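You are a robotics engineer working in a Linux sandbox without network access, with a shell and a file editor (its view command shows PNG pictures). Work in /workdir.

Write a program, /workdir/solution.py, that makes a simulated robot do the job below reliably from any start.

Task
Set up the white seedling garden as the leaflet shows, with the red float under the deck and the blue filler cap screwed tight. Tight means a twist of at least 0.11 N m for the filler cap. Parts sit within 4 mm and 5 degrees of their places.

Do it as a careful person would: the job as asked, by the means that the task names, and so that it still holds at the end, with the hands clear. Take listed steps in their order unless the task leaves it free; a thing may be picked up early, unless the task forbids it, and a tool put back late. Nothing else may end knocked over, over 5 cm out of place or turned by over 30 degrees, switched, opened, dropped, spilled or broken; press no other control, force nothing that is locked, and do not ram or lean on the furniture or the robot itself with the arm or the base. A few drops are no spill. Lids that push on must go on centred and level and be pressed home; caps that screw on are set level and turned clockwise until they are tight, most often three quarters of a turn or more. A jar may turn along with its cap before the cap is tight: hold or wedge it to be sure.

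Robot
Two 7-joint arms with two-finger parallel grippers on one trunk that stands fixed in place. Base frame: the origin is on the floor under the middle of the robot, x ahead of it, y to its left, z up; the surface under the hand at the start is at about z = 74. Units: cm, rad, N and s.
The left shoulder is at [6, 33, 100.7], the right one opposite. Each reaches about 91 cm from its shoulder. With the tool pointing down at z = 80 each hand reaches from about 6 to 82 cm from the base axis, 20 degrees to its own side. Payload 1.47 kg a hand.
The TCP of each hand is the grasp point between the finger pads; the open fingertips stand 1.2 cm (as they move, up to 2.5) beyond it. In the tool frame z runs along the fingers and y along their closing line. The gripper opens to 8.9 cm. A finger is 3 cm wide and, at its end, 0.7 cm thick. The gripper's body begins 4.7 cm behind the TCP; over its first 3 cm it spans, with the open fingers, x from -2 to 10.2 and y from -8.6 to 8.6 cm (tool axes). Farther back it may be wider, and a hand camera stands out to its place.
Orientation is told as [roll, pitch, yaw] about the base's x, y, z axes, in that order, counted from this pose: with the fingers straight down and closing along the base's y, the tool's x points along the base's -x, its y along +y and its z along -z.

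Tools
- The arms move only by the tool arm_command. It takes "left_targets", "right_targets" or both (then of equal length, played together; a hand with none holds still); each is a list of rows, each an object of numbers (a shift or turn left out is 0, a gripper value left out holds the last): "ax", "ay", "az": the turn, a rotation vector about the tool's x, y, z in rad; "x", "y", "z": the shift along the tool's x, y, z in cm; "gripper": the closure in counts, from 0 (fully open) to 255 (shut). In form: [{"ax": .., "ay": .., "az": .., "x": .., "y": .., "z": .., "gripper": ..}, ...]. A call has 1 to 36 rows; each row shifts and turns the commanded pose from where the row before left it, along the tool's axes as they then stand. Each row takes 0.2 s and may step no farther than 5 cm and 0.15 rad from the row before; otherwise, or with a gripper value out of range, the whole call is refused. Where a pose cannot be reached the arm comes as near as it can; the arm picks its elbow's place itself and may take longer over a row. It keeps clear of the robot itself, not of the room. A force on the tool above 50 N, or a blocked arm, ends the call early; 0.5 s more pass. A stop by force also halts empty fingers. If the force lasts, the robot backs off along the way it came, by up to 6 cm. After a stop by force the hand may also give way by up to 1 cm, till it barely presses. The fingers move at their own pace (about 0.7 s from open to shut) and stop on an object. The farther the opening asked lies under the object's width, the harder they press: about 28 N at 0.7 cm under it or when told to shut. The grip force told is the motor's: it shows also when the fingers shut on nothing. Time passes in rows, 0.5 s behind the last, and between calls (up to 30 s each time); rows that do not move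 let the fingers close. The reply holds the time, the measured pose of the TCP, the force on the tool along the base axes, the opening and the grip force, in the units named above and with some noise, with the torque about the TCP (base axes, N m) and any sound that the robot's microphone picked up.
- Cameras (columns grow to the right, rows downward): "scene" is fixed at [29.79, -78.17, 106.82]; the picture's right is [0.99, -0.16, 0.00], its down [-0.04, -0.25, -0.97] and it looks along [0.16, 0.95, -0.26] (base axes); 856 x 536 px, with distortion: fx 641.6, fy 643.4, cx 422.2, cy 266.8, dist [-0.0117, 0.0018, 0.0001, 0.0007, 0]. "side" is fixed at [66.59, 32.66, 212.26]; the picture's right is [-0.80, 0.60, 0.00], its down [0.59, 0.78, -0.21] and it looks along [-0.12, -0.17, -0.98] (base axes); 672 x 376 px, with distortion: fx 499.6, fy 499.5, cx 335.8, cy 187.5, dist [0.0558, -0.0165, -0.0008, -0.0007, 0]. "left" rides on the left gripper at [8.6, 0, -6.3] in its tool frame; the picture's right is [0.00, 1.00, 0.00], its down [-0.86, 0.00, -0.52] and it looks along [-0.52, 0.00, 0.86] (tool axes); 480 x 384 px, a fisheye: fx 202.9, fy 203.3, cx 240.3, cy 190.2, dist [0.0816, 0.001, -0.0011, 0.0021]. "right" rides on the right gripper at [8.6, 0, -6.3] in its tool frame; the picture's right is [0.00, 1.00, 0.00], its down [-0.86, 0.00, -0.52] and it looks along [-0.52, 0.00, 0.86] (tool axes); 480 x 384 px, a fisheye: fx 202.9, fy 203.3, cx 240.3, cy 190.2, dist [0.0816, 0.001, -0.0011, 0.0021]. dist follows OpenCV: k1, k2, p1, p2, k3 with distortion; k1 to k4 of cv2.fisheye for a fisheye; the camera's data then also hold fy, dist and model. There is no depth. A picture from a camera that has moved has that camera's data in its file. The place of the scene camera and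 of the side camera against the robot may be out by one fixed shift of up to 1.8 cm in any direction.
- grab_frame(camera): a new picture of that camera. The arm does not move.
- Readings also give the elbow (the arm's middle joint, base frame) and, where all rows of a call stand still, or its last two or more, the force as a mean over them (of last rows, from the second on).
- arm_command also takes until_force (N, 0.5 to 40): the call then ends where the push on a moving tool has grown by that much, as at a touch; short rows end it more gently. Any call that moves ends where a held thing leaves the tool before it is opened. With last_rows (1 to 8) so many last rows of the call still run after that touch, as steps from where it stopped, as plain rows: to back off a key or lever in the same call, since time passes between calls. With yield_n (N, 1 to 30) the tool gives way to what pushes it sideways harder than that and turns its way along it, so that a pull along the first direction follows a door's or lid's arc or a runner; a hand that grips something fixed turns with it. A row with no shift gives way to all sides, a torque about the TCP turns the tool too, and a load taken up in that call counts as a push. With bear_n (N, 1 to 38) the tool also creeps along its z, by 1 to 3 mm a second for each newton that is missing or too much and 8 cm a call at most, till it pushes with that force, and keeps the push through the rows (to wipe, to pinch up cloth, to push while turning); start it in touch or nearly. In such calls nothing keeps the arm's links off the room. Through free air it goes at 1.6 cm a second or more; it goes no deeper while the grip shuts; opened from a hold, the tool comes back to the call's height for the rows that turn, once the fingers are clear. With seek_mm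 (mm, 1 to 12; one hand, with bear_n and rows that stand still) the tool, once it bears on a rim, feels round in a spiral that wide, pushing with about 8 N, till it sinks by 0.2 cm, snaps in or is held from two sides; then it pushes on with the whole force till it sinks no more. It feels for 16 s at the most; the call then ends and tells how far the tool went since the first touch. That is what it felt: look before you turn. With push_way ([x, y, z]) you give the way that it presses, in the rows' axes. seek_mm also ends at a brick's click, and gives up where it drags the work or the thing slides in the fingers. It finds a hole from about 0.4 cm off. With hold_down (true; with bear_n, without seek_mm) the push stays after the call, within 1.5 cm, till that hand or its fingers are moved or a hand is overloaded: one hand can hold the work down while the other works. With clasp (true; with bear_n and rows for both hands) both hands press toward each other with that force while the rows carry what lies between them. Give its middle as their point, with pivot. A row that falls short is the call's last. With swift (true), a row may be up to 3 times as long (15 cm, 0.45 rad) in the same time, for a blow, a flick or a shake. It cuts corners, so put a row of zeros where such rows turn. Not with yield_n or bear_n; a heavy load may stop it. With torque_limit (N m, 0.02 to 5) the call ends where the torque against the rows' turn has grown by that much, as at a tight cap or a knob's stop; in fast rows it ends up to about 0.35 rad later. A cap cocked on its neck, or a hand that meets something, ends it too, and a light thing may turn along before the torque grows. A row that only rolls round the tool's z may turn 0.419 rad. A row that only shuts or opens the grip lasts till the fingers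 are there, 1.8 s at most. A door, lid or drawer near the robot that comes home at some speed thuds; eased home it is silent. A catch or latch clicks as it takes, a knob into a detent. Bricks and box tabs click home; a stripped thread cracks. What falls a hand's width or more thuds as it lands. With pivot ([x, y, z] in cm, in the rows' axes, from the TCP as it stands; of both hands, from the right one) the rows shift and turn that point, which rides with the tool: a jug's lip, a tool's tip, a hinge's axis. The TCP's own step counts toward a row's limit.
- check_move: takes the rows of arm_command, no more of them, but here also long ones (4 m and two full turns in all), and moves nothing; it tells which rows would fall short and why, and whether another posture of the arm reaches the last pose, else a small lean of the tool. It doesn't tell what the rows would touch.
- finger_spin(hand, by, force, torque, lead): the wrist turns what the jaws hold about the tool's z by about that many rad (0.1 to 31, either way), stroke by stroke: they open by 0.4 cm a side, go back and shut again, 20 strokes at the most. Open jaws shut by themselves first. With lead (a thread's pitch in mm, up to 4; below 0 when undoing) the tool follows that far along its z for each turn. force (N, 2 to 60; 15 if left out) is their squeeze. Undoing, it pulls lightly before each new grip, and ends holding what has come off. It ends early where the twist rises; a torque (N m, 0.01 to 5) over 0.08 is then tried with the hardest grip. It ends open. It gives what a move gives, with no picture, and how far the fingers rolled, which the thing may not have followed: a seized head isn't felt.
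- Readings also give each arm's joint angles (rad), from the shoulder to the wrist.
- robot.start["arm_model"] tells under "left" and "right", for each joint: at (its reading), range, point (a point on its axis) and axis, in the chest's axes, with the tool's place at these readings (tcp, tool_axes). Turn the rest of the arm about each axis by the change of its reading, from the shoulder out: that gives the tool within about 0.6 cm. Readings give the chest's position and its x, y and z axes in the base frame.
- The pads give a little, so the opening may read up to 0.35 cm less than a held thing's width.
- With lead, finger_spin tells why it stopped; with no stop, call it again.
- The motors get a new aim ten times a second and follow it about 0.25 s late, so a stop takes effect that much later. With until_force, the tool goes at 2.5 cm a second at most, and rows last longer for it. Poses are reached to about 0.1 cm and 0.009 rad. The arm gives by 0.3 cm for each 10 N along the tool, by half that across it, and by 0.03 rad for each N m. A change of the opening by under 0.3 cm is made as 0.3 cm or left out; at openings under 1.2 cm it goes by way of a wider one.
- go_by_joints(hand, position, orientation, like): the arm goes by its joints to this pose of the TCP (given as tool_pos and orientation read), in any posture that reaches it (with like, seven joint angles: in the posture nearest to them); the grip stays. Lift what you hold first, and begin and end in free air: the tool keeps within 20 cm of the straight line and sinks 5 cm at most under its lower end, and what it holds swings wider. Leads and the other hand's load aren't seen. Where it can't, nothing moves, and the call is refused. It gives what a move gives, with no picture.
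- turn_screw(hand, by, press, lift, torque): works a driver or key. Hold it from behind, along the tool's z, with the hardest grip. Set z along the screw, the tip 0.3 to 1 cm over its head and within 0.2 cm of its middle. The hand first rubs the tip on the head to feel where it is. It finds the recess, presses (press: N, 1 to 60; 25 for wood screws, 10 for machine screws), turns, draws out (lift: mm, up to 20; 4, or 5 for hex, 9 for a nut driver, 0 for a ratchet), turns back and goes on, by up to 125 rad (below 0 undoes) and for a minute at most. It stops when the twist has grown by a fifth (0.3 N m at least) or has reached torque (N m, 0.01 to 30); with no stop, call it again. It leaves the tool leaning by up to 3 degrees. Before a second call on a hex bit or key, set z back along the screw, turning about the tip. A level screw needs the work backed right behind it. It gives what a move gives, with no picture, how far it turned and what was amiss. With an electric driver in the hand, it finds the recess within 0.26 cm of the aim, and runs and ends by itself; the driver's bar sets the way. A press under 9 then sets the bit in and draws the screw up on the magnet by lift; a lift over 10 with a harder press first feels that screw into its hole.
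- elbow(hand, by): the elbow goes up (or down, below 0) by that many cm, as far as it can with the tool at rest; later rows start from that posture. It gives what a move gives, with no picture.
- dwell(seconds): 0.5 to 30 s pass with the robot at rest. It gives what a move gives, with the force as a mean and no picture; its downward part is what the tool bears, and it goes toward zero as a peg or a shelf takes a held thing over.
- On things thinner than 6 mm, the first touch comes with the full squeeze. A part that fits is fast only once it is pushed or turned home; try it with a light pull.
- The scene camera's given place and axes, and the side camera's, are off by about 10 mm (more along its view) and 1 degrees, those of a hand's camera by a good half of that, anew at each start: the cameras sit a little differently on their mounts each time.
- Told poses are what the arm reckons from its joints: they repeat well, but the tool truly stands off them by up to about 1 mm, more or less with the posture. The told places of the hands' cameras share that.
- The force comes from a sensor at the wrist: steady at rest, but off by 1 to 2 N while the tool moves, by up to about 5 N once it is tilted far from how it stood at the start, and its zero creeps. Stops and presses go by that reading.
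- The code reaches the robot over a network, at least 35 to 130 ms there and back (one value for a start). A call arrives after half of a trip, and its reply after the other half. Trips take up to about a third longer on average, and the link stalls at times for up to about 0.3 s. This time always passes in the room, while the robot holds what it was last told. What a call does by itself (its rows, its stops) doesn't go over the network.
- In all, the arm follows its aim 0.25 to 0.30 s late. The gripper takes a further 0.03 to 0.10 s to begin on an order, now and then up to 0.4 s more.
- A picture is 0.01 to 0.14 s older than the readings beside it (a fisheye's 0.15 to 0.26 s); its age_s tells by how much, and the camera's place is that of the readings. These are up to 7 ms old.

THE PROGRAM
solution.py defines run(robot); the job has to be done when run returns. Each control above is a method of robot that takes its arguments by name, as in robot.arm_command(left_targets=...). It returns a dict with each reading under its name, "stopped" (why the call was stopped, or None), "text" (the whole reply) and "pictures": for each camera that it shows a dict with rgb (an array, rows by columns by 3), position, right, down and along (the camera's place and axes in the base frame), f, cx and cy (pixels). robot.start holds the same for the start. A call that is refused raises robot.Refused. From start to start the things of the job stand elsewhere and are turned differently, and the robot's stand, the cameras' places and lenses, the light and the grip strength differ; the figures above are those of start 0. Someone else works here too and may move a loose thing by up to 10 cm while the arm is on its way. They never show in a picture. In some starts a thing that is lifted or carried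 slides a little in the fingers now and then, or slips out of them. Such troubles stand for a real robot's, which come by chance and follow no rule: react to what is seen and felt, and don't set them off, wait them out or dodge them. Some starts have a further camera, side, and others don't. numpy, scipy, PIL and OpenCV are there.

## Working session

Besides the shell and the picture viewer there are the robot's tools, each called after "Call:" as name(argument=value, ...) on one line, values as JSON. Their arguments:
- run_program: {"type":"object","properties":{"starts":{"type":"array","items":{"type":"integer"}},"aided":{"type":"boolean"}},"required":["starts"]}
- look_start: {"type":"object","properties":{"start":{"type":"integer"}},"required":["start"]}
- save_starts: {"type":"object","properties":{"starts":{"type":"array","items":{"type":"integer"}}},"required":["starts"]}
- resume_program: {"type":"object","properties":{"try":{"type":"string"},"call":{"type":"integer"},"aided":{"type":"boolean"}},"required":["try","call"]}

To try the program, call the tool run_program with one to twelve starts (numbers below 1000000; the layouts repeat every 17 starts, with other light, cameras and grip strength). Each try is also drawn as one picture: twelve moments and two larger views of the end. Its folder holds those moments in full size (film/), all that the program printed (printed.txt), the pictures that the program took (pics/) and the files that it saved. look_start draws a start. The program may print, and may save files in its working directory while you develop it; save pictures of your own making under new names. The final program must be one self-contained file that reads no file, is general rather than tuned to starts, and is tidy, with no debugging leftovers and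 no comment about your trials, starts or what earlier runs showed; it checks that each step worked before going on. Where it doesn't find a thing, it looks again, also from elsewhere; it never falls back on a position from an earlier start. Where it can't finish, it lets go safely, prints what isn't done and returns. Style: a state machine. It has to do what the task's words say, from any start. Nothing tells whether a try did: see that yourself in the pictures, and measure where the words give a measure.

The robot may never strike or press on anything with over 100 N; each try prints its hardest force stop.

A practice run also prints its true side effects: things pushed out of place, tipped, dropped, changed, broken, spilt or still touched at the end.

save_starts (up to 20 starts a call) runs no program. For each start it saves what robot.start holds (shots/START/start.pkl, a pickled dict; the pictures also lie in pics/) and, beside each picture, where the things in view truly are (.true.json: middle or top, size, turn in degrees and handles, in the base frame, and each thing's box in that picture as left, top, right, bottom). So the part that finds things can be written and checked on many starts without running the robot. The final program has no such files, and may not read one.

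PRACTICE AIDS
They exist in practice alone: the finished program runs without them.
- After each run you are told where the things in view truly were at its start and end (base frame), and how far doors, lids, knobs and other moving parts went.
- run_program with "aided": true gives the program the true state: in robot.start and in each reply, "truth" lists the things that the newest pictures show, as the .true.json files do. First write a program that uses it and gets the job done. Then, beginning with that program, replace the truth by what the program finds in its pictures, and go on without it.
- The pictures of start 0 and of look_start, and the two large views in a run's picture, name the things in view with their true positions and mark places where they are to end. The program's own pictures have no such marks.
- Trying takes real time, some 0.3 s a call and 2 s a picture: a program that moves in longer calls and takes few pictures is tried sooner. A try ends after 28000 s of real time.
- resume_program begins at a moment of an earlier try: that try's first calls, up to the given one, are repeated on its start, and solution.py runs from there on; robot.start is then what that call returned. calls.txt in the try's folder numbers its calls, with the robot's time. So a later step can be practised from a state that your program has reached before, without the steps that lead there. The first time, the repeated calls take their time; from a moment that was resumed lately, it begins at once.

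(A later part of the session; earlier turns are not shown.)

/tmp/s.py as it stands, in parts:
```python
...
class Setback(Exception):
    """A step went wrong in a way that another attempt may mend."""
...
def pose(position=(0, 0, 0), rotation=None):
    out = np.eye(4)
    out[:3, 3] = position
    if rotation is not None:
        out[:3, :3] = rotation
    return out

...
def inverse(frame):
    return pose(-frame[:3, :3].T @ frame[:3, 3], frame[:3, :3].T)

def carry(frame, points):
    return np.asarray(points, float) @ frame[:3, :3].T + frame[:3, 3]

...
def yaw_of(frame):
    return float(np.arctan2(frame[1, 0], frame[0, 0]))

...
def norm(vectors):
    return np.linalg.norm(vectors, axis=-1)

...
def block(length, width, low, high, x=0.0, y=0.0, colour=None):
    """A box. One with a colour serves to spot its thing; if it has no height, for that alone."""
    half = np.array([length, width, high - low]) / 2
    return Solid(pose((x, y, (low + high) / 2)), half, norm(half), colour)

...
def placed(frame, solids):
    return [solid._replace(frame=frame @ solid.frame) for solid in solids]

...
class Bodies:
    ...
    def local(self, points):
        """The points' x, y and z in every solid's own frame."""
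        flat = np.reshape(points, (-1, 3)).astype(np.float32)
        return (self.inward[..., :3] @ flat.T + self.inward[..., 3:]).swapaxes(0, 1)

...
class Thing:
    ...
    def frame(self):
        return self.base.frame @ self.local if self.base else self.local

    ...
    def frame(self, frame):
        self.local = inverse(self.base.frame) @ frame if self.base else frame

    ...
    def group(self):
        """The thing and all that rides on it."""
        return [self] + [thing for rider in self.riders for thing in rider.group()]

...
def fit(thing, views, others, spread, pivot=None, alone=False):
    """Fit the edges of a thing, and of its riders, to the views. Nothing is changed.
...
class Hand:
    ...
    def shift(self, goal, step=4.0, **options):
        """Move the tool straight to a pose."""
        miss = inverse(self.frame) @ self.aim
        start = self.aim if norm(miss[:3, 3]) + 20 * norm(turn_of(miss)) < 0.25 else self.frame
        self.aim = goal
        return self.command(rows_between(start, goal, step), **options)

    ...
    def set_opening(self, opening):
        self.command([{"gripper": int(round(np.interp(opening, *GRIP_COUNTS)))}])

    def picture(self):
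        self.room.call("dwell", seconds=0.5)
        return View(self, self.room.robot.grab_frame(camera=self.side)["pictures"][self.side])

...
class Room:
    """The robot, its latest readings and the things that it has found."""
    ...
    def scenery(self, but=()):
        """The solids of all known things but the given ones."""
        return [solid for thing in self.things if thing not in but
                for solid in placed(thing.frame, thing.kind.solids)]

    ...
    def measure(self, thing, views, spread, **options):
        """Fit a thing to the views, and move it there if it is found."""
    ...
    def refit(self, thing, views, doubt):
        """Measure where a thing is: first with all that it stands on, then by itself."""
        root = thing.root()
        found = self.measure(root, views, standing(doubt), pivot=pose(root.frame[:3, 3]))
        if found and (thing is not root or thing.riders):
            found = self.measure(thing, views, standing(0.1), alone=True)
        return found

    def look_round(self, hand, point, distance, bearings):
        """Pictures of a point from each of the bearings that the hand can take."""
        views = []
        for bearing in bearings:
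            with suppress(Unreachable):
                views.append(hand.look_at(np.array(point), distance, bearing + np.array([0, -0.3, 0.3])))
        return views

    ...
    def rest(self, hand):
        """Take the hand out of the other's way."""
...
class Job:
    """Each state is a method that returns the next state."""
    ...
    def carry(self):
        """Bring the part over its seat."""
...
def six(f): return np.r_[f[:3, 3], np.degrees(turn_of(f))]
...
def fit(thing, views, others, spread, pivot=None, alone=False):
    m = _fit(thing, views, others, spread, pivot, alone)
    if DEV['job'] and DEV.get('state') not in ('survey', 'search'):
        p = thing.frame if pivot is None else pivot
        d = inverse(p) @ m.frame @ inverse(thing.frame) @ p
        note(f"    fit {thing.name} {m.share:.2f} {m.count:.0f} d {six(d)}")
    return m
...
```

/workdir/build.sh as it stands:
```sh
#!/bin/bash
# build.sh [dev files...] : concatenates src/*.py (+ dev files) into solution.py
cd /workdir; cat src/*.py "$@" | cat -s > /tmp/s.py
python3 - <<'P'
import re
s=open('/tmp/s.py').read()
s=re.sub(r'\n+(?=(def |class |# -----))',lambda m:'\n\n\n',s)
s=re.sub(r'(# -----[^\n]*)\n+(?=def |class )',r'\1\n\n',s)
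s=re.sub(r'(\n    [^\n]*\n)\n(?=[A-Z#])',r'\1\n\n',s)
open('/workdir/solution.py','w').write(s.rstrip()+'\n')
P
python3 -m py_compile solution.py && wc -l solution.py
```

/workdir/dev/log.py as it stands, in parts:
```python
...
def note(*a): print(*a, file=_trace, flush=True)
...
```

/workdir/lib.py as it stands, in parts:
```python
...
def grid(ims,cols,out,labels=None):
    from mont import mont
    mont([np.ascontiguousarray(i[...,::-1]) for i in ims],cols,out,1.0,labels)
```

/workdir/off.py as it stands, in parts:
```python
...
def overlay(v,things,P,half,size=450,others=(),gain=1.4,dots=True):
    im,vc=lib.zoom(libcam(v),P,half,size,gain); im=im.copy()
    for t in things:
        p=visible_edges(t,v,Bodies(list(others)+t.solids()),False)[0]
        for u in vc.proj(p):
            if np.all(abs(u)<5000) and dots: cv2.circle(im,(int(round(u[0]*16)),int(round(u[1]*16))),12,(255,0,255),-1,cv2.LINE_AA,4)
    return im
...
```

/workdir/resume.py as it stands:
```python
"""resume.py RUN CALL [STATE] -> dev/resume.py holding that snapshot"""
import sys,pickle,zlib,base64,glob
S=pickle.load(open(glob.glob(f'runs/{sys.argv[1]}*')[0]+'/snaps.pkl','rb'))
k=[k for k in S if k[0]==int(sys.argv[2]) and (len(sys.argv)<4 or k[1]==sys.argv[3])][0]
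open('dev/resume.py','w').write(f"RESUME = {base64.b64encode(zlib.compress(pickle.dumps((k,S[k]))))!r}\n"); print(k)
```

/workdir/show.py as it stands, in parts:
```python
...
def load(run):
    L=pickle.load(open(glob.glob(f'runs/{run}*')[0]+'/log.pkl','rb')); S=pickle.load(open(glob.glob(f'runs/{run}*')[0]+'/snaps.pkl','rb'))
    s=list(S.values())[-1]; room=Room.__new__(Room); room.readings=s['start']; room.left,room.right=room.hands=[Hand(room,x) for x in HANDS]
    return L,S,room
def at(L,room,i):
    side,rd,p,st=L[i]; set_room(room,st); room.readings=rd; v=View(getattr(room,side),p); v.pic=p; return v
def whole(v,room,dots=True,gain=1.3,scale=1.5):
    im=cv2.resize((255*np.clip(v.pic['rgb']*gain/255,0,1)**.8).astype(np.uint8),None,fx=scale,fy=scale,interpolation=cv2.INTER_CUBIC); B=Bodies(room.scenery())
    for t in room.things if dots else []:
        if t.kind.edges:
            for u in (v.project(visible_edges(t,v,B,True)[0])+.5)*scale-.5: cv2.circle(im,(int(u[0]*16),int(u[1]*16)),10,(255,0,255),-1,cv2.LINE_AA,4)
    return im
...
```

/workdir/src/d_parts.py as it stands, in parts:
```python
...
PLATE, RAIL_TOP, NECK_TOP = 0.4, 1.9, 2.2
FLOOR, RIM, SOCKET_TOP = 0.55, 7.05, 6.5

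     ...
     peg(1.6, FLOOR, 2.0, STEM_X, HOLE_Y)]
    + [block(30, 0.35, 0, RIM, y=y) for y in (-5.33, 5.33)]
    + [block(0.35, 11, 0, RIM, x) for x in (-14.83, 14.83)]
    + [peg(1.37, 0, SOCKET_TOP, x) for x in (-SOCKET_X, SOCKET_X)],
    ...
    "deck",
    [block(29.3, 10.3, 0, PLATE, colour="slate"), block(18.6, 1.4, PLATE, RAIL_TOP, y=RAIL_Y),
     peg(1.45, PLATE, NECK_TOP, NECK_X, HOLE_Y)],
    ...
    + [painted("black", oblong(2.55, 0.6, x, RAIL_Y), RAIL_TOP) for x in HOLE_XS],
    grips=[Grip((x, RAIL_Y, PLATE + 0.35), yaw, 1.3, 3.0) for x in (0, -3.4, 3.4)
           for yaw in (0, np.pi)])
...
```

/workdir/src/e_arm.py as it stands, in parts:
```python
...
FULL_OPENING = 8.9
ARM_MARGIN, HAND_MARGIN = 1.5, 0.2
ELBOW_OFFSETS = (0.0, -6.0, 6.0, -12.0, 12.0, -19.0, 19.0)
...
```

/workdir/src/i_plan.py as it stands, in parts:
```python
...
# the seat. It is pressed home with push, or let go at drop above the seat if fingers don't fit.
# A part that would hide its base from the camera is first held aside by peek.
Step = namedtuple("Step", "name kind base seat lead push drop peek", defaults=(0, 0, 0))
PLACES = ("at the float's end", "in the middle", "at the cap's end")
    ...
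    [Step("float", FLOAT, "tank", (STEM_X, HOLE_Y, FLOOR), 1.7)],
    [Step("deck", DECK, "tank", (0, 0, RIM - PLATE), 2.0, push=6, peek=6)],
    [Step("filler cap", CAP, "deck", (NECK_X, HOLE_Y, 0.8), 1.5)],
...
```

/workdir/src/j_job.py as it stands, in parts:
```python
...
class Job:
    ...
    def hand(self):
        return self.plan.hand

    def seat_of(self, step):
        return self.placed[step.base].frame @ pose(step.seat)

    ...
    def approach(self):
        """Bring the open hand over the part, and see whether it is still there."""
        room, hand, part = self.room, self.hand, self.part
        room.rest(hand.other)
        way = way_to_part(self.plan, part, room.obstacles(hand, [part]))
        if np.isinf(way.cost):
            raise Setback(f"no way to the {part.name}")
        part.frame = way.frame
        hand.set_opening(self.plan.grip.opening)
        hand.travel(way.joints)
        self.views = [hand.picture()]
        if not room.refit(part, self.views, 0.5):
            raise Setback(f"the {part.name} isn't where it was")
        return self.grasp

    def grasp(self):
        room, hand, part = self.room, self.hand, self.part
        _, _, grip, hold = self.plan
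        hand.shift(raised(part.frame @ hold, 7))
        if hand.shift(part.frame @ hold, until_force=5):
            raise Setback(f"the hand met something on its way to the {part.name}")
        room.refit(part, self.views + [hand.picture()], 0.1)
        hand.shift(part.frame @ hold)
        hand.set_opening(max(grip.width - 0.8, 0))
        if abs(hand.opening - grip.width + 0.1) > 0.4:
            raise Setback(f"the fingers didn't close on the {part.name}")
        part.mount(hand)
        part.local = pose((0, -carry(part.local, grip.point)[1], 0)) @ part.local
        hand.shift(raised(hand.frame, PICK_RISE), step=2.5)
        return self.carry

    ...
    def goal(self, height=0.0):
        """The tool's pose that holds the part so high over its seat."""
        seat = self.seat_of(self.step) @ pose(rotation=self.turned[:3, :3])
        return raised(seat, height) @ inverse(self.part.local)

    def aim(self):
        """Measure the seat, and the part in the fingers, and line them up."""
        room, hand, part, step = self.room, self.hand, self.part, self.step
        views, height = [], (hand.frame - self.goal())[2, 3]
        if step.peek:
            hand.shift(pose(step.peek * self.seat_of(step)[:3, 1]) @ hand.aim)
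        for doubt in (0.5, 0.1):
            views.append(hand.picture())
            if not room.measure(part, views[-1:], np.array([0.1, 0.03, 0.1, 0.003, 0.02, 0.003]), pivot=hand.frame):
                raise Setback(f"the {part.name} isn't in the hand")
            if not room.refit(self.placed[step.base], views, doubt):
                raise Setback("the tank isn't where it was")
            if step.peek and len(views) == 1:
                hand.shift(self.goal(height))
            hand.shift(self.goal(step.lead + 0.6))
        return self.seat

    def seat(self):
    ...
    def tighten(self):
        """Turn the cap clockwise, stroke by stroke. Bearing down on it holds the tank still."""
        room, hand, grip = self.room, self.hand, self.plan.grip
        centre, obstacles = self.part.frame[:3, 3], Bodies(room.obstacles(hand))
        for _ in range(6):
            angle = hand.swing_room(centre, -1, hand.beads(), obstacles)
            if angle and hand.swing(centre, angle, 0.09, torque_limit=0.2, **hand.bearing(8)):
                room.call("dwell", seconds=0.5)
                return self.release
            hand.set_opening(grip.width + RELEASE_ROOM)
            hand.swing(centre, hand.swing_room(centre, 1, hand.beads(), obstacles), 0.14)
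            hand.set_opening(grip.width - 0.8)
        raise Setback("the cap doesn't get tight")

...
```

Call:
resume_program(try="008_start60", call=96)

```text
start 60: the program ran to its end; ended at 222 s after 56 calls; force stops 0; side effects: none; picture: runs/011_start60/film.png
truly, at the start (base frame, cm): garden tank middle [56.8, -7.5, 77.5], turned -93.0 degrees; level float middle [30.8, -29.3, 78.1], turned 46.0 degrees; garden deck middle [34.5, -10.0, 75.1], turned -90.0 degrees; net cup middle [28.7, 16.0, 76.5], turned -47.0 degrees; seedling plug middle [32.5, 23.6, 76.6], turned -145.0 degrees; clear dome middle [47.9, 22.6, 76.3], turned -111.0 degrees; kale marker middle [49.0, -37.7, 77.5], turned -90.0 degrees; net cup middle [45.5, 14.0, 76.5], turned -90.0 degrees; seedling plug middle [37.1, 14.1, 76.6], turned -168.0 degrees; clear dome middle [47.8, 39.3, 76.3], turned -32.0 degrees; basil marker middle [54.0, -37.8, 77.5], turned -90.0 degrees; net cup middle [73.6, 33.3, 76.5], turned -16.0 degrees; seedling plug middle [55.4, 36.3, 76.6], turned -73.0 degrees; clear dome middle [58.0, 17.2, 76.3], turned 90.0 degrees; chard marker middle [44.0, -37.7, 77.5], turned -90.0 degrees; lamp post middle [60.6, -35.1, 83.5], turned -90.0 degrees
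truly, at the end (base frame, cm): garden tank middle [56.6, -7.8, 77.5], turned -92.0 degrees; level float middle [58.4, 4.3, 78.7], turned 103.0 degrees; garden deck middle [56.6, -7.5, 81.6], turned -92.0 degrees; net cup middle [28.7, 16.0, 76.5], turned -47.0 degrees; seedling plug middle [32.5, 23.6, 76.6], turned -145.0 degrees; clear dome middle [47.9, 22.6, 76.3], turned -111.0 degrees; kale marker middle [49.0, -37.7, 77.5], turned -90.0 degrees; net cup middle [45.5, 14.0, 76.5], turned -90.0 degrees; seedling plug middle [37.1, 14.1, 76.6], turned -168.0 degrees; clear dome middle [47.8, 39.3, 76.3], turned -32.0 degrees; basil marker middle [54.0, -37.8, 77.5], turned -90.0 degrees; net cup middle [73.6, 33.3, 76.5], turned -16.0 degrees; seedling plug middle [55.4, 36.3, 76.6], turned -73.0 degrees; clear dome middle [58.0, 17.2, 76.3], turned 90.0 degrees; chard marker middle [44.0, -37.7, 77.5], turned -90.0 degrees; lamp post middle [60.6, -35.1, 83.5], turned -90.0 degrees
```

```bash
cd /workdir && cat runs/011_start60/exp.txt | sed 's/  */ /g'
```

```text
(0, 0) touch [-0.02 -0.08 -0.71] [-0.2 -0.2 -1.5] pressed [-0.06 -0.02 -0.77 0.12 0.25 -0.24] [-3.7 -1.8 8.6] [-0.02 0.1 -0.22]
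 pull [-0.5 0. -0.9]
(0.15, 0) touch [ 0.14 -0. -0.12] [-1.8 1.1 -0.6] pressed [ 0.07 0.07 -0.75 0.41 0.31 -0.01] [-0.9 2. 1. ] [ 0.2 0.03 -0.03]
 pull [-0.5 1.4 -1.9]
(-0.15, 0) touch [-0.2 0.01 -0.27] [-0.1 0. 0.5] pressed [-0.24 0.05 -0.25 0.41 0.25 -0.01] [-1.7 -0.7 6.8] [0.21 0.14 0.01]
 pull [-0.4 -0.2 -0.8]
(0, 0.15) touch [ 0.07 0.05 -0.39] [-1.5 -0.8 -1.2] pressed [ 0.04 0.08 -0.39 0.01 -0.15 0.05] [-6.7 -3.2 5.9] [-0.06 0.08 0.02]
 pull [-2.4 0. -1.6]
(0, -0.15) touch [ 0.01 0. -0.37] [ 1.2 0.1 -0.9] pressed [ 0.01 0.02 -0.39 0.41 -0.04 -0.01] [-1. -1.7 7.3] [-0.34 0.1 -0.01]
 pull [ 2.5 0.1 -1.2]
(0.3, 0) touch [ 0.19 -0.09 -0.37] [ 0.3 1.4 -1.3] pressed [ 0.19 -0.05 -0.78 -0.16 -0.38 -0.01] [-2.4 1.4 5.8] [-0.27 0.02 0.01]
 pull [-0.8 3. -1. ]
(-0.3, 0) touch [-0.21 -0. 0.91] [-0.6 0.4 -0.9] pressed [-0.3 0.06 0.7 0.29 0.65 -0.24] [-3.2 -0.7 6.2] [ 0.26 -0.08 -0.29]
 pull [-1. 0.1 -0.5]
(0, 0.3) touch [0.04 0.36 0.97] [-0.3 0.3 -0.2] pressed [-0.01 0.44 0.76 0.46 -0.09 -0.24] [-1.3 0.2 4.7] [-0.09 -0.34 -0.13]
 pull [-0.8 -0.5 -0.2]
(0, -0.3) touch [-0.07 -0.24 0.28] [ 1.5 -0.2 -1.3] pressed [-0.07 -0.19 -0.31 0.18 -0.15 0.17] [2.5 0.3 2.6] [-0.32 -0.04 -0.03]
 pull [ 1.7 -0.2 -2.2]
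(0, 0) touch [0. 0.04 0.09] [-0.8 0.2 0.9] pressed [-0.02 0.09 0.01 0.52 -0.04 -0.12] [-1.7 -1.4 6.1] [-0.06 -0.26 -0.03]
 pull [-2.2 0.5 -1.3]
```

```bash
cd /workdir && python3 show.py 011 0n 1n && ls runs/011_start60/film && python3 -c "
import cv2
a=cv2.imread('runs/011_start60/film.png'); print(a.shape)
b=cv2.imread('v/a.png'); h=a.shape[0]; c=a[int(h*.6):]; c=cv2.resize(c,None,fx=b.shape[1]/c.shape[1],fy=b.shape[1]/c.shape[1]); import numpy as np; cv2.imwrite('v/a.png',np.vstack([b,c]))"
```

```text
Traceback (most recent call last):
  File "/workdir/show.py", line 17, in <module>
    L,S,room=load(sys.argv[1]); ims=[]
             ~~~~^^^^^^^^^^^^^
  File "/workdir/show.py", line 6, in load
    s=list(S.values())[-1]; room=Room.__new__(Room); room.readings=s['start']; room.left,room.right=room.hands=[Hand(room,x) for x in HANDS]
      ~~~~~~~~~~~~~~~~^^^^
IndexError: list index out of range
```

View /workdir/v/a.png

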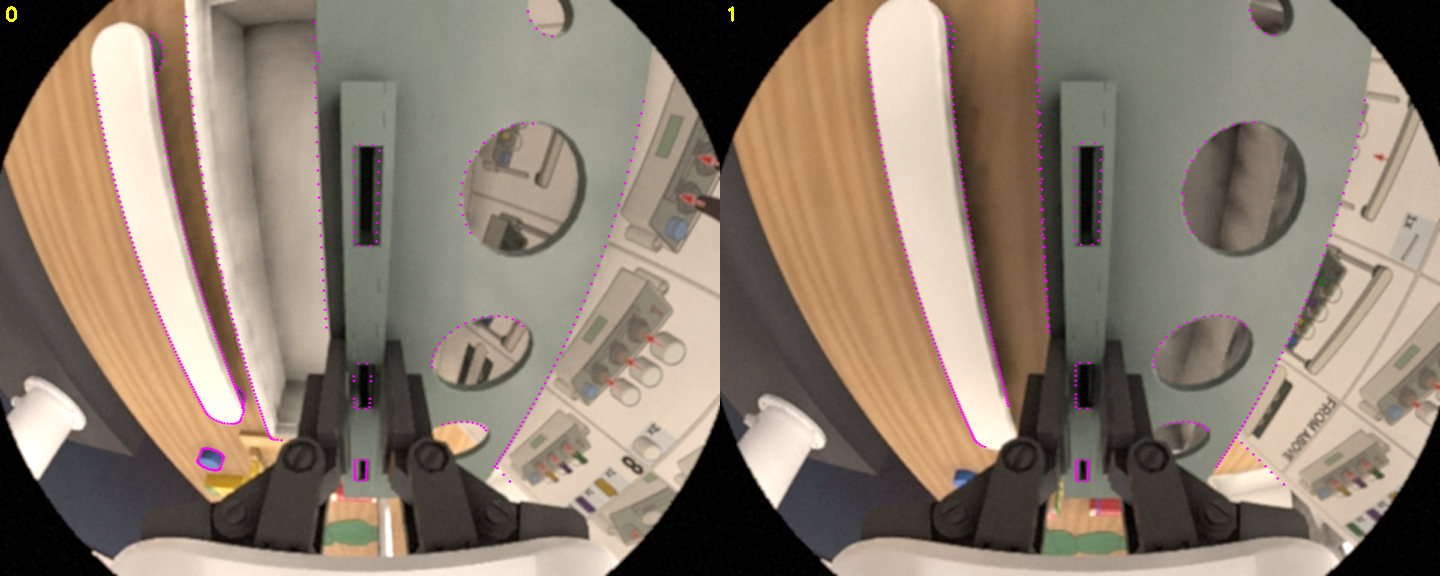

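```bash
cd /workdir && cp runs/010_start60/snaps.pkl runs/011_start60/ && python3 show.py 011 0n 1n && ls runs/011_start60/film && python3 -c "
import cv2
a=cv2.imread('runs/011_start60/film.png'); print(a.shape)
b=cv2.imread('v/a.png'); h=a.shape[0]; c=a[int(h*.6):]; c=cv2.resize(c,None,fx=b.shape[1]/c.shape[1],fy=b.shape[1]/c.shape[1]); import numpy as np; cv2.imwrite('v/b.png',np.vstack([b,c]))"
```

```text
00_135s.png
01_142s.png
02_151s.png
03_159s.png
04_168s.png
05_178s.png
06_178s.png
07_188s.png
08_199s.png
09_211s.png
10_222s.png
11_222s.png
(1000, 1280, 3)
```

View /workdir/v/b.png

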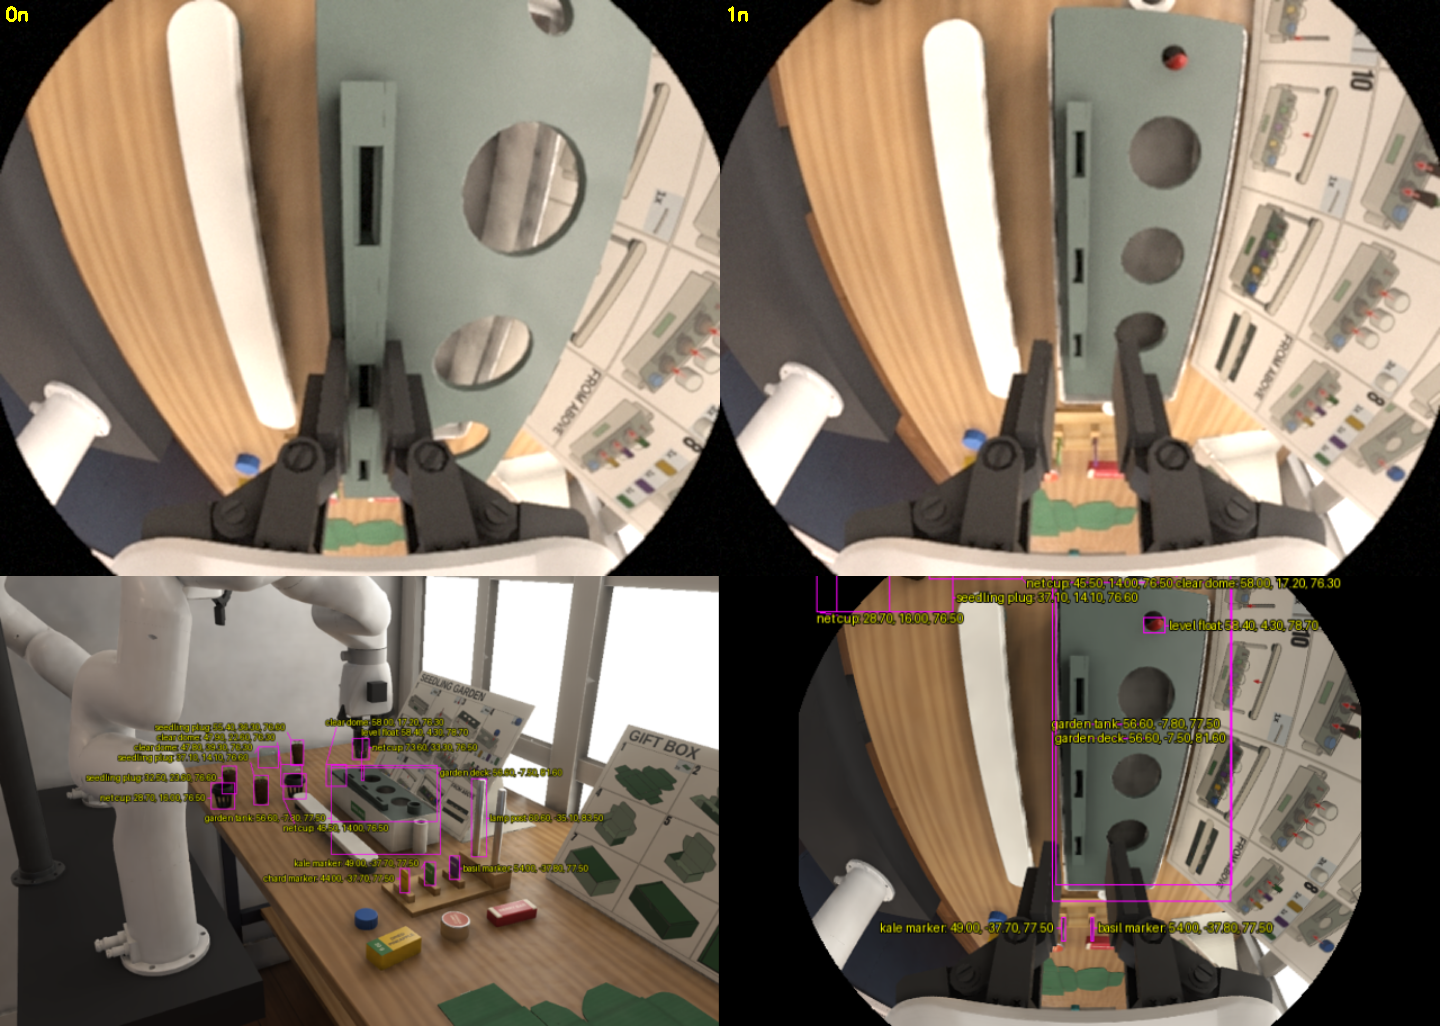

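```bash
cd /workdir
python3 - <<'E'
p='src/d_parts.py'; s=open(p).read()
s=s.replace("FLOOR, RIM, SOCKET_TOP = 0.55, 7.05, 6.5","FLOOR, LEDGE, RIM, SOCKET_TOP = 0.55, 6.0, 7.0, 6.5").replace("PLATE + 0.35), yaw, 1.3, 3.0)","1.2), yaw, 1.25, 3.0)").replace("block(18.6, 1.4,","block(18.6, 1.25,")
s=s.replace("block(30, 0.35, 0, RIM, y=y) for y in (-5.33, 5.33)","block(30, 0.3, 0, RIM, y=y) for y in (-5.35, 5.35)").replace("block(0.35, 11, 0, RIM, x) for x in (-14.83, 14.83)","block(0.3, 11, 0, RIM, x) for x in (-14.85, 14.85)")
open(p,'w').write(s)
p='src/e_arm.py'; s=open(p).read()
s=s.replace("ARM_MARGIN, HAND_MARGIN = 1.5, 0.2","ARM_MARGIN, HAND_MARGIN = 1.5, 0.1")
open(p,'w').write(s)
p='src/i_plan.py'; s=open(p).read()
s=s.replace('''# A part that would hide its base from the camera is first held aside by peek.
Step = namedtuple("Step", "name kind base seat lead push drop peek", defaults=(0, 0, 0))''','''# A part that hides its base from the hand's camera has the base measured before it is taken.
Step = namedtuple("Step", "name kind base seat lead push drop hides", defaults=(0, 0, False))''')
s=s.replace("(0, 0, RIM - PLATE), 2.0, push=6, peek=6)","(0, 0, LEDGE), 2.7, push=6, hides=True)").replace("peek=-7","hides=True")
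open(p,'w').write(s)
p='src/j_job.py'; s=open(p).read()
s=s.replace("hand.set_opening(max(grip.width - 0.8, 0))","hand.set_opening(0)").replace("hand.set_opening(grip.width - 0.8)","hand.set_opening(0)")
a=s.index('        views, height = [], (hand'); b=s.index('        return self.seat\n')
s=s[:a]+'''        for doubt in (0.5, 0.1):
            views = [hand.picture()]
            if not room.measure(part, views, np.array([0.1, 0.03, 0.1, 0.003, 0.02, 0.003]), pivot=hand.frame):
                raise Setback(f"the {part.name} isn't in the hand")
            if not step.hides and not room.refit(self.placed[step.base], views, doubt):
                raise Setback("the tank isn't where it was")
            hand.shift(self.goal(step.lead + 0.6))
'''+s[b:]
s=s.replace('''        room.rest(hand.other)
''','''        room.rest(hand.other)
        if self.step.hides:
            base, seat = self.placed[self.step.base], self.seat_of(self.step)
            views = room.look_round(hand, seat[:3, 3], 20, yaw_of(seat) + np.array([0, np.pi]))
            room.refit(base, views, 0.5)
''')
open(p,'w').write(s)
E
python3 resume.py 008 80 choose; ./build.sh dev/log.py dev/resume.py; python3 - <<'E'
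# old snapshots lack nothing else
E
```

```text
(80, 'choose')
1499 solution.py
```

Call:
resume_program(try="008_start60", call=80)

```text
start 60: the program ran to its end; ended at 179 s after 46 calls; force stops 0; side effects: garden cap is still touched; picture: runs/012_start60/film.png
truly, at the start (base frame, cm): garden tank middle [56.8, -7.5, 77.5], turned -93.0 degrees; level float middle [30.8, -29.3, 78.1], turned 46.0 degrees; garden deck middle [34.5, -10.0, 75.1], turned -90.0 degrees; net cup middle [28.7, 16.0, 76.5], turned -47.0 degrees; seedling plug middle [32.5, 23.6, 76.6], turned -145.0 degrees; clear dome middle [47.9, 22.6, 76.3], turned -111.0 degrees; kale marker middle [49.0, -37.7, 77.5], turned -90.0 degrees; net cup middle [45.5, 14.0, 76.5], turned -90.0 degrees; seedling plug middle [37.1, 14.1, 76.6], turned -168.0 degrees; clear dome middle [47.8, 39.3, 76.3], turned -32.0 degrees; basil marker middle [54.0, -37.8, 77.5], turned -90.0 degrees; net cup middle [73.6, 33.3, 76.5], turned -16.0 degrees; seedling plug middle [55.4, 36.3, 76.6], turned -73.0 degrees; clear dome middle [58.0, 17.2, 76.3], turned 90.0 degrees; chard marker middle [44.0, -37.7, 77.5], turned -90.0 degrees; lamp post middle [60.6, -35.1, 83.5], turned -90.0 degrees
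truly, at the end (base frame, cm): garden tank middle [56.8, -7.5, 77.5], turned -93.0 degrees; level float middle [58.6, 4.5, 78.7], turned 103.0 degrees; garden deck middle [56.9, -7.5, 81.1], turned -93.0 degrees; net cup middle [28.7, 16.0, 76.5], turned -47.0 degrees; seedling plug middle [32.5, 23.6, 76.6], turned -145.0 degrees; clear dome middle [47.9, 22.6, 76.3], turned -111.0 degrees; kale marker middle [49.0, -37.7, 77.5], turned -90.0 degrees; net cup middle [45.5, 14.0, 76.5], turned -90.0 degrees; seedling plug middle [37.1, 14.1, 76.6], turned -168.0 degrees; clear dome middle [47.8, 39.3, 76.3], turned -32.0 degrees; basil marker middle [54.0, -37.8, 77.5], turned -90.0 degrees; net cup middle [73.6, 33.3, 76.5], turned -16.0 degrees; seedling plug middle [55.4, 36.3, 76.6], turned -73.0 degrees; clear dome middle [58.0, 17.2, 76.3], turned 90.0 degrees; chard marker middle [44.0, -37.7, 77.5], turned -90.0 degrees; lamp post middle [60.6, -35.1, 83.5], turned -90.0 degrees
Setback: the cap isn't in the hand
```

```bash
cd /workdir && cat > tr.sh <<'E'
#!/bin/bash
# tr.sh RUN [from-pattern] : compact trace
f=$(ls -d /workdir/runs/$1* | head -1)/trace.txt
sed -n "/${2:-.}/,\$p" $f | grep -v "^  go.*s $" | grep -v "^  arm  .*s $" | sed 's/  */ /g; s/\[ /[/g; s/ \]/]/g' | awk '/^ pic/{printf "%s", $0; next} {print}' | cut -c1-${W:-190}
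E
chmod +x tr.sh; ./tr.sh 012
```

```text
[80] CHOOSE t=117 off [0. -0.02 -0.02 0.25 -0.52 -0.25]
[80] APPROACH t=117 deck [34.62 -10.02] right cost 0.9 tilt 0.00
 pic 0 pic 1 fit tank 0.64 403 d [-0.09 0.08 -0.04 0.32 0.07 -0.18]
 fit tank 0.75 360 d [-0.01 -0. -0. -0.03 0.12 -0.02]
 pic 2 fit deck 0.89 274 d [0.01 -0.01 -0.01 0.03 -0.08 -0.05]
[90] GRASP t=130
 arm {'until_force': 5} [30.86,-10.0,77.73] m[0.03 0.04 0.05] F [0.0,-0.1,-0.1] T [0.02,-0.01,0.0] w 3.0 g 0.1 el -29.9 3.4s 
 pic 3 fit deck 0.81 427 d [0.01 -0.01 0.02 0.02 -0.16 -0.]
[97] CARRY t=139
[99] AIM t=143
 pic 4 fit deck 0.71 135 d [0.01 0.1 0.01 -0.03 -0.1 -0.14]
 pic 5 fit deck 0.74 140 d [-0.04 0.02 -0.02 0.1 0.14 -0.15]
[105] SEAT t=148
 arm {'until_force': 4.0} [53.09,-7.37,83.68] m[0.03 0.03 1.43] F [-0.8,-0.8,0.3] T [0.24,0.01,0.05] w 1.2 g 27.5 el -25.48 4.7s stopped in row 20d): the force on the tool changed by as much
 arm {'bear_n': 6} [53.13,-7.35,83.68] m[0.04 0.02 0.] F [-2.1,-1.1,5.3] T [-0.1,-0.02,-0.08] w 1.2 g 27.6 el -25.49 1.4s 
[107] RELEASE t=154 off [-0.04 0.09 -0.06 0.23 0.02 -0.12]
[109] CHECK t=157
 pic 6 fit tank 0.65 298 d [-0.02 0.02 0.02 -0.04 -0. 0.09]
 fit tank 0.91 129 d [-0.08 0.01 0.02 0.06 -0.03 -0.01]
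 fit deck 0.53 147 d [0.04 -0. 0.29 -0.27 -1.57 0.16]
[111] CHOOSE t=158 off [0. 0.07 0.22 -0.15 -1.54 0.16]
[111] APPROACH t=158 filler cap [35.43 -40.76] right cost 1.1 tilt 0.00
 pic 7 fit cap 0.99 47 d [-0.14 -0.03 -0.01 -0. -0. 0.01]
[115] GRASP t=165
 arm {'until_force': 5} [35.26,-40.78,76.68] m[-0.04 0.01 -0.05] F [-0.3,0.2,-0.5] T [-0.02,-0.05,0.0] w 5.24 g 0.1 el -33.7 3.4s 
 pic 8 fit cap 0.95 91 d [0.01 -0.02 -0.02 -0.01 -0.01 0.]
[122] CARRY t=174
[124] AIM t=178
 pic 9 fit cap 0.41 11 d [0.02 0. 0.02 -0.01 0.14 0.]
cpu 3.790884157
```

```bash
cd /workdir && python3 show.py 012 1 6 8 9
```

```text
(no output)
```

View /workdir/v/a.png

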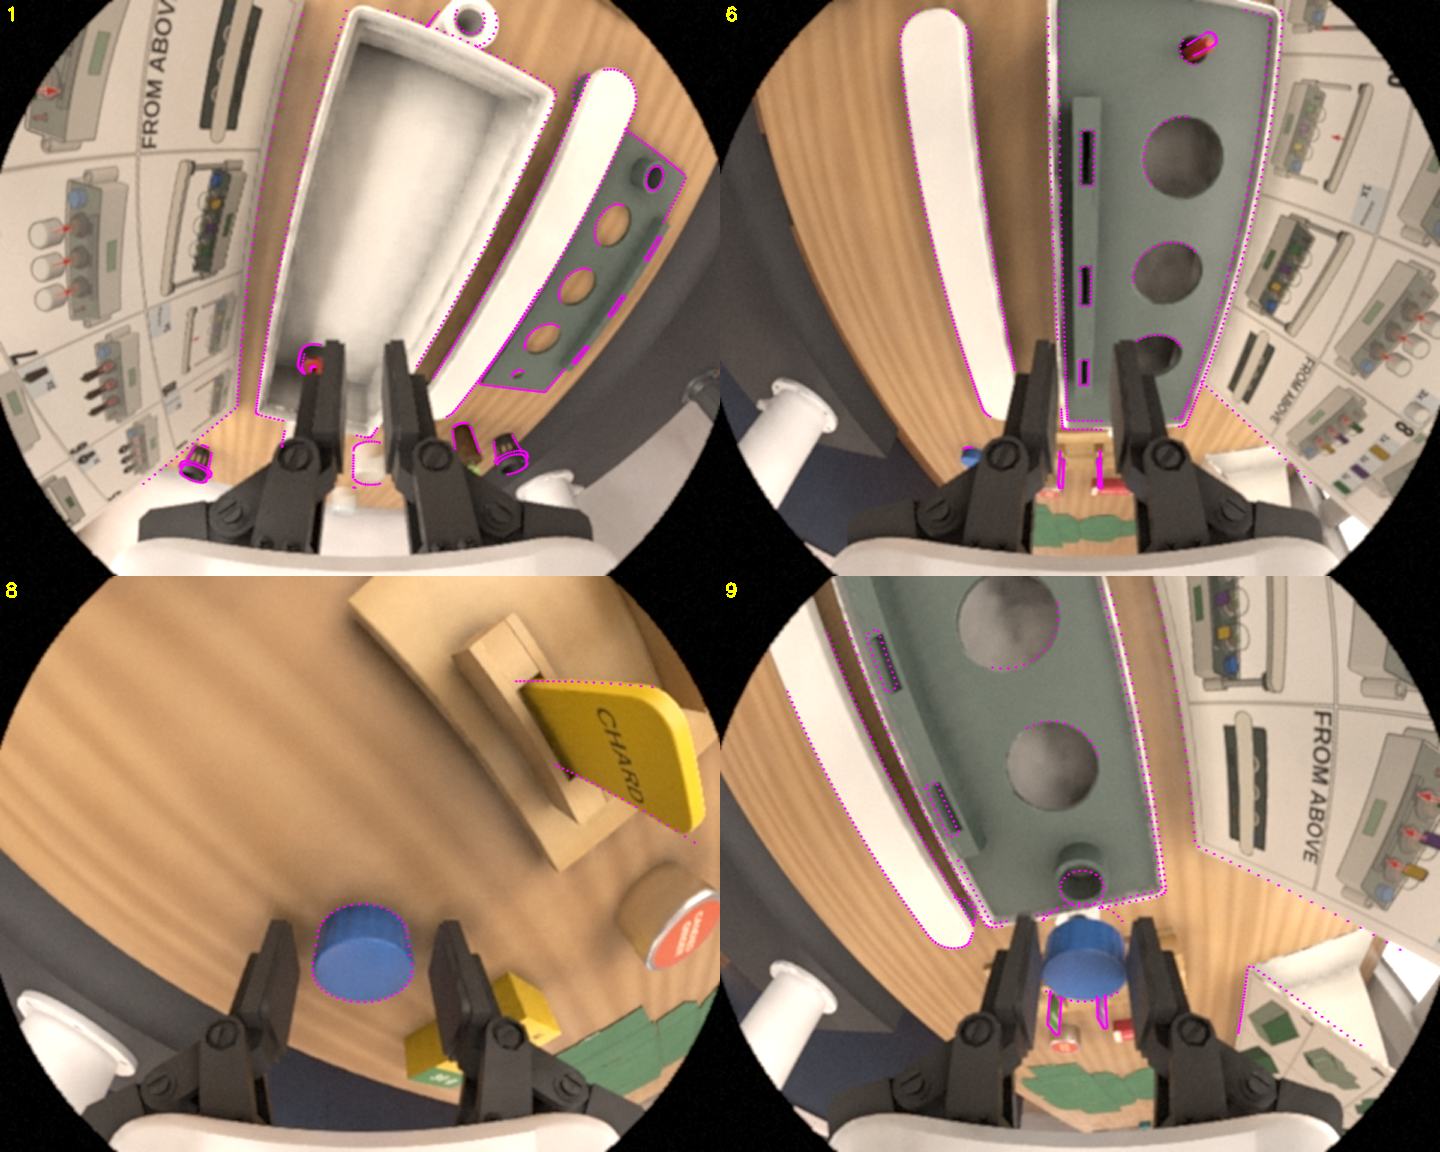

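```bash
cd /workdir && cat > t5.py <<'E'
from show import *
L,S,room=load(sys.argv[1]); ims=[]
for i in map(int,sys.argv[2:]):
    v=at(L,room,i); im=whole(v,room); m=cv2.resize(v.free,None,fx=1.5,fy=1.5,interpolation=cv2.INTER_NEAREST)
    im[(m>0)&(cv2.erode(m,np.ones((3,3)))==0)]=(0,255,0); ims.append(im[220:,160:560])
    print([ (t.name,six(t.local)) for t in v.hand.riders], v.hand.opening)
lib.grid(ims,3,'v/a.png')
E
python3 t5.py 012 4 8 9
```

```text
[('deck', array([  -0.  ,    3.8 ,    3.65,    0.4 , -179.95,    0.2 ]))] 1.2
[] 5.24
[('cap', array([ -0.01,   0.  ,   2.74,  -0.27, 179.88,  -0.02]))] 3.52
```

View /workdir/v/a.png

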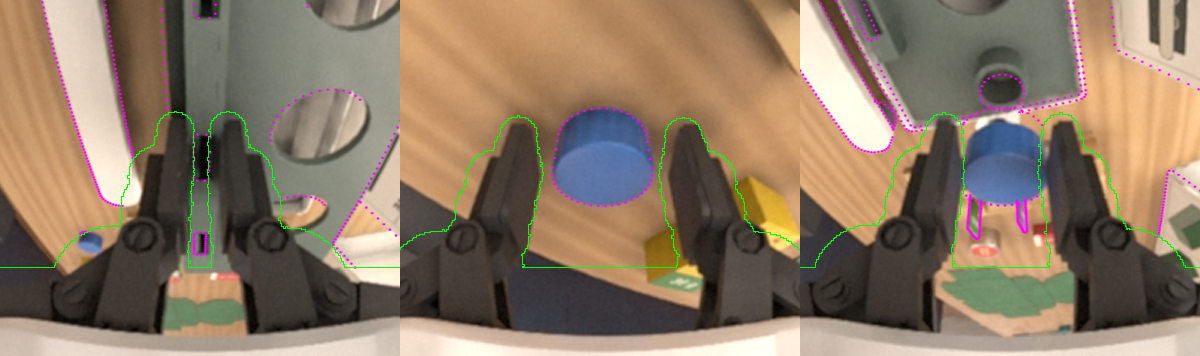

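```bash
cd /workdir && cat > t6.py <<'E'
"""t6.py RUN half pic:name ... zoomed overlays"""
from show import *
L,S,room=load(sys.argv[1]); ims=[]; half=float(sys.argv[2])
for a in sys.argv[3:]:
    i,name=a.split(':'); v=at(L,room,int(i)); c=[t for t in room.things if t.name.startswith(name)]
    t=min(c,key=lambda t:norm(t.frame[:3,3]-v.hand.frame[:3,3])); P=carry(t.frame,np.vstack([e.points for e in t.kind.edges]).mean(0))
    ims.append(overlay(v,[t],P,half,400,room.scenery(t.group()),1.2))
lib.grid(ims,min(4,len(ims)),'v/a.png',sys.argv[3:])
E
python3 t6.py 012 3.5 7:cap 8:cap 9:cap; grep -A8 "pic 8" runs/012*/trace.txt | cut -c1-170
```

```text
  pic 8
    fit cap 0.95 91 d [ 0.01 -0.02 -0.02 -0.01 -0.01  0.  ]
  arm  [35.26,-40.78,76.69] m[-0.05  0.03 -0.01] F [-0.5,0.2,-0.5] T [-0.03,-0.07,0.01] w 5.24 g 0.0 el -33.7 0.9s 
  arm  [35.29,-40.78,76.71] m[-0.02  0.03  0.01] F [-0.3,0.3,0.0] T [-0.04,-0.04,0.0] w 3.52 g 27.7 el -33.7 1.1s 
  arm  [35.24,-40.75,86.75] m[-0.05  0.03  0.04] F [-0.2,0.3,0.2] T [-0.04,-0.03,0.0] w 3.52 g 28.6 el -31.11 1.6s 
[122] CARRY t=174
  go right [ 35.23 -40.8   90.79] q [-0.25 -0.52 -0.01  2.7  -0.    0.96 -1.05] dq 0.00 dp 0.04 w 3.52 1.3s 
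  go right [ 57.71 -19.63  88.69] q [ 0.25  0.31  0.02  1.88 -0.04  0.97 -0.98] dq 0.02 dp 0.11 w 3.52 1.7s 
[124] AIM t=178
```

View /workdir/v/a.png

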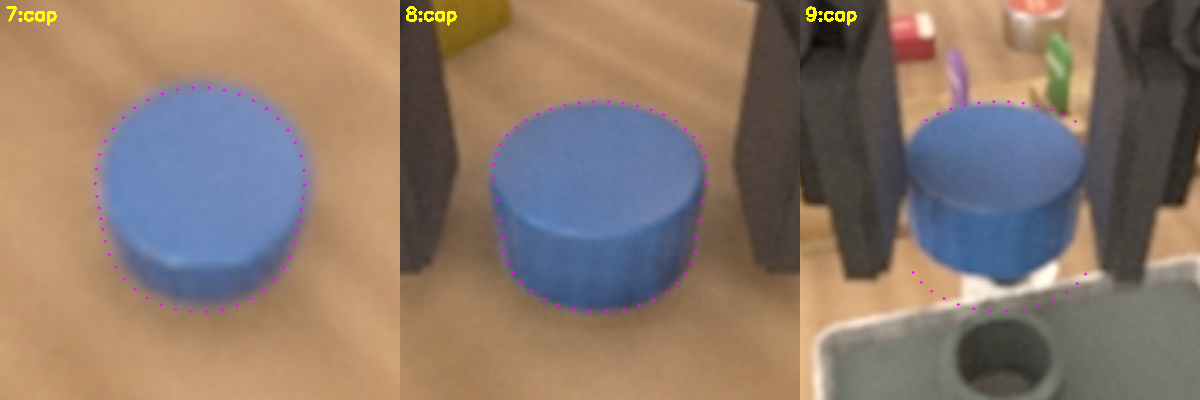

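```bash
cd /workdir && cat > t7.py <<'E'
from show import *
L,S,room=load('012'); v=at(L,room,9); t=v.hand.riders[0]; l0=t.local.copy()
best=[]
for dx in (0,-1,-2):
  for dz in (0,1):
    t.local=pose((dx,0,dz))@l0
    m=fit(t,[v],[],np.array([.6,.03,.6,.003,.1,0]),pivot=v.hand.frame); print(dx,dz,round(m.share,2),round(m.count),six(inverse(v.hand.frame)@m.frame@inverse(l0)))
print(L[9][2].keys(), L[9][2].get('age_s'), L[9][1]['right_gripper_width'], L[9][1]['right_grip_force'])
E
python3 t7.py; python3 -c "
import cv2,glob,numpy as np
f=sorted(glob.glob('/workdir/runs/012_start60/film/*.png'))[-1]; a=cv2.imread(f); print(a.shape); cv2.imwrite('/workdir/v/a.png',cv2.resize(a[120:330,380:660],None,fx=3,fy=3,interpolation=cv2.INTER_CUBIC))"
```

```text
0 0 0.76 24 [-1.44  0.    0.69 -0.01  6.71 -0.  ]
0 1 0.66 22 [-1.39  0.    0.79 -0.01  1.49  0.  ]
-1 0 0.76 24 [-1.48  0.01  0.76 -0.01  6.32 -0.  ]
-1 1 0.83 28 [-1.69  0.04  1.07 -0.08  1.73  0.  ]
-2 0 0.78 26 [-1.59  0.02  0.87 -0.04  5.32  0.  ]
-2 1 0.86 31 [-1.8   0.06  1.22 -0.11  0.08  0.  ]
dict_keys(['position', 'right', 'down', 'along', 'f', 'cx', 'cy', 'fy', 'dist', 'model', 'age_s', 'rgb']) 0.24 3.52 28.1
(400, 640, 3)
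```

View /workdir/v/a.png

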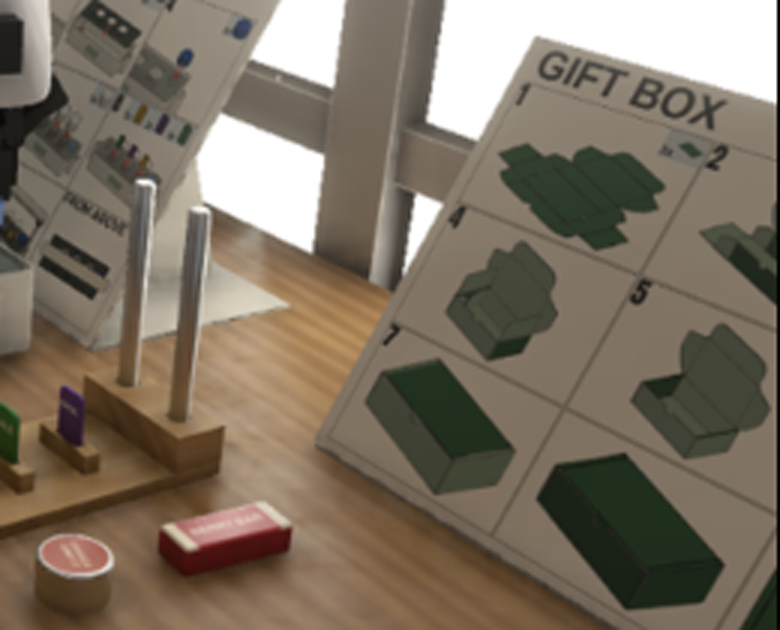

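```bash
cd /workdir && python3 -c "
import cv2,glob,numpy as np
F=sorted(glob.glob('/workdir/runs/012_start60/film/*.png')); print([f[-11:] for f in F]); a=cv2.imread(F[-1]); b=cv2.imread(F[-3]); cv2.imwrite('/workdir/v/a.png',np.hstack([cv2.resize(a[130:250,300:440],None,fx=5,fy=5,interpolation=cv2.INTER_CUBIC),cv2.resize(b[200:400,130:360],None,fx=3,fy=3,interpolation=cv2.INTER_CUBIC)]))"
```

```text
['m/00_0s.png', '/01_12s.png', '/02_23s.png', '/03_41s.png', '/04_57s.png', '/05_82s.png', '06_100s.png', '07_113s.png', '08_129s.png', '09_144s.png', '10_161s.png', '11_179s.png']
```

View /workdir/v/a.png

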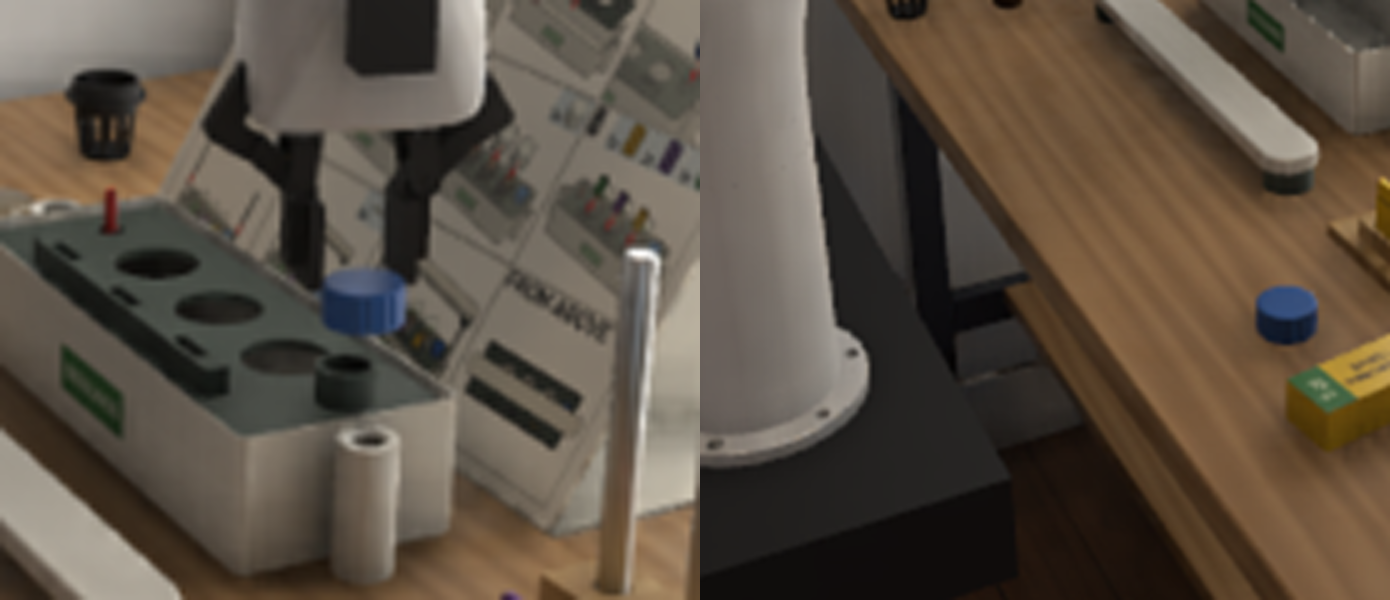

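```bash
cd /workdir && cat > dev/y.py <<'E'
_tr = Room.call
def _c(self, control, **a):
    s = _tr(self, control, **a)
    if control == 'go_by_joints':
        note(self.readings['text'][:900]); self.right.picture()
    return s
Room.call = _c
_carry = Job.carry
def _exp(job):
    job.hand.picture(); _carry(job); job.hand.picture()
Job.carry = _exp
E
python3 resume.py 012 122; ./build.sh dev/log.py dev/resume.py dev/y.py; grep -n . runs/012_start60/calls.txt | tail -8
```

```text
(122, 'carry')
1514 solution.py
119:119 170.9 s grab_frame
120:120 171.8 s arm_command
121:121 172.9 s arm_command
122:122 174.5 s arm_command
123:123 175.8 s go_by_joints
124:124 177.5 s go_by_joints
125:125 178.6 s dwell
126:126 178.7 s grab_frame
```

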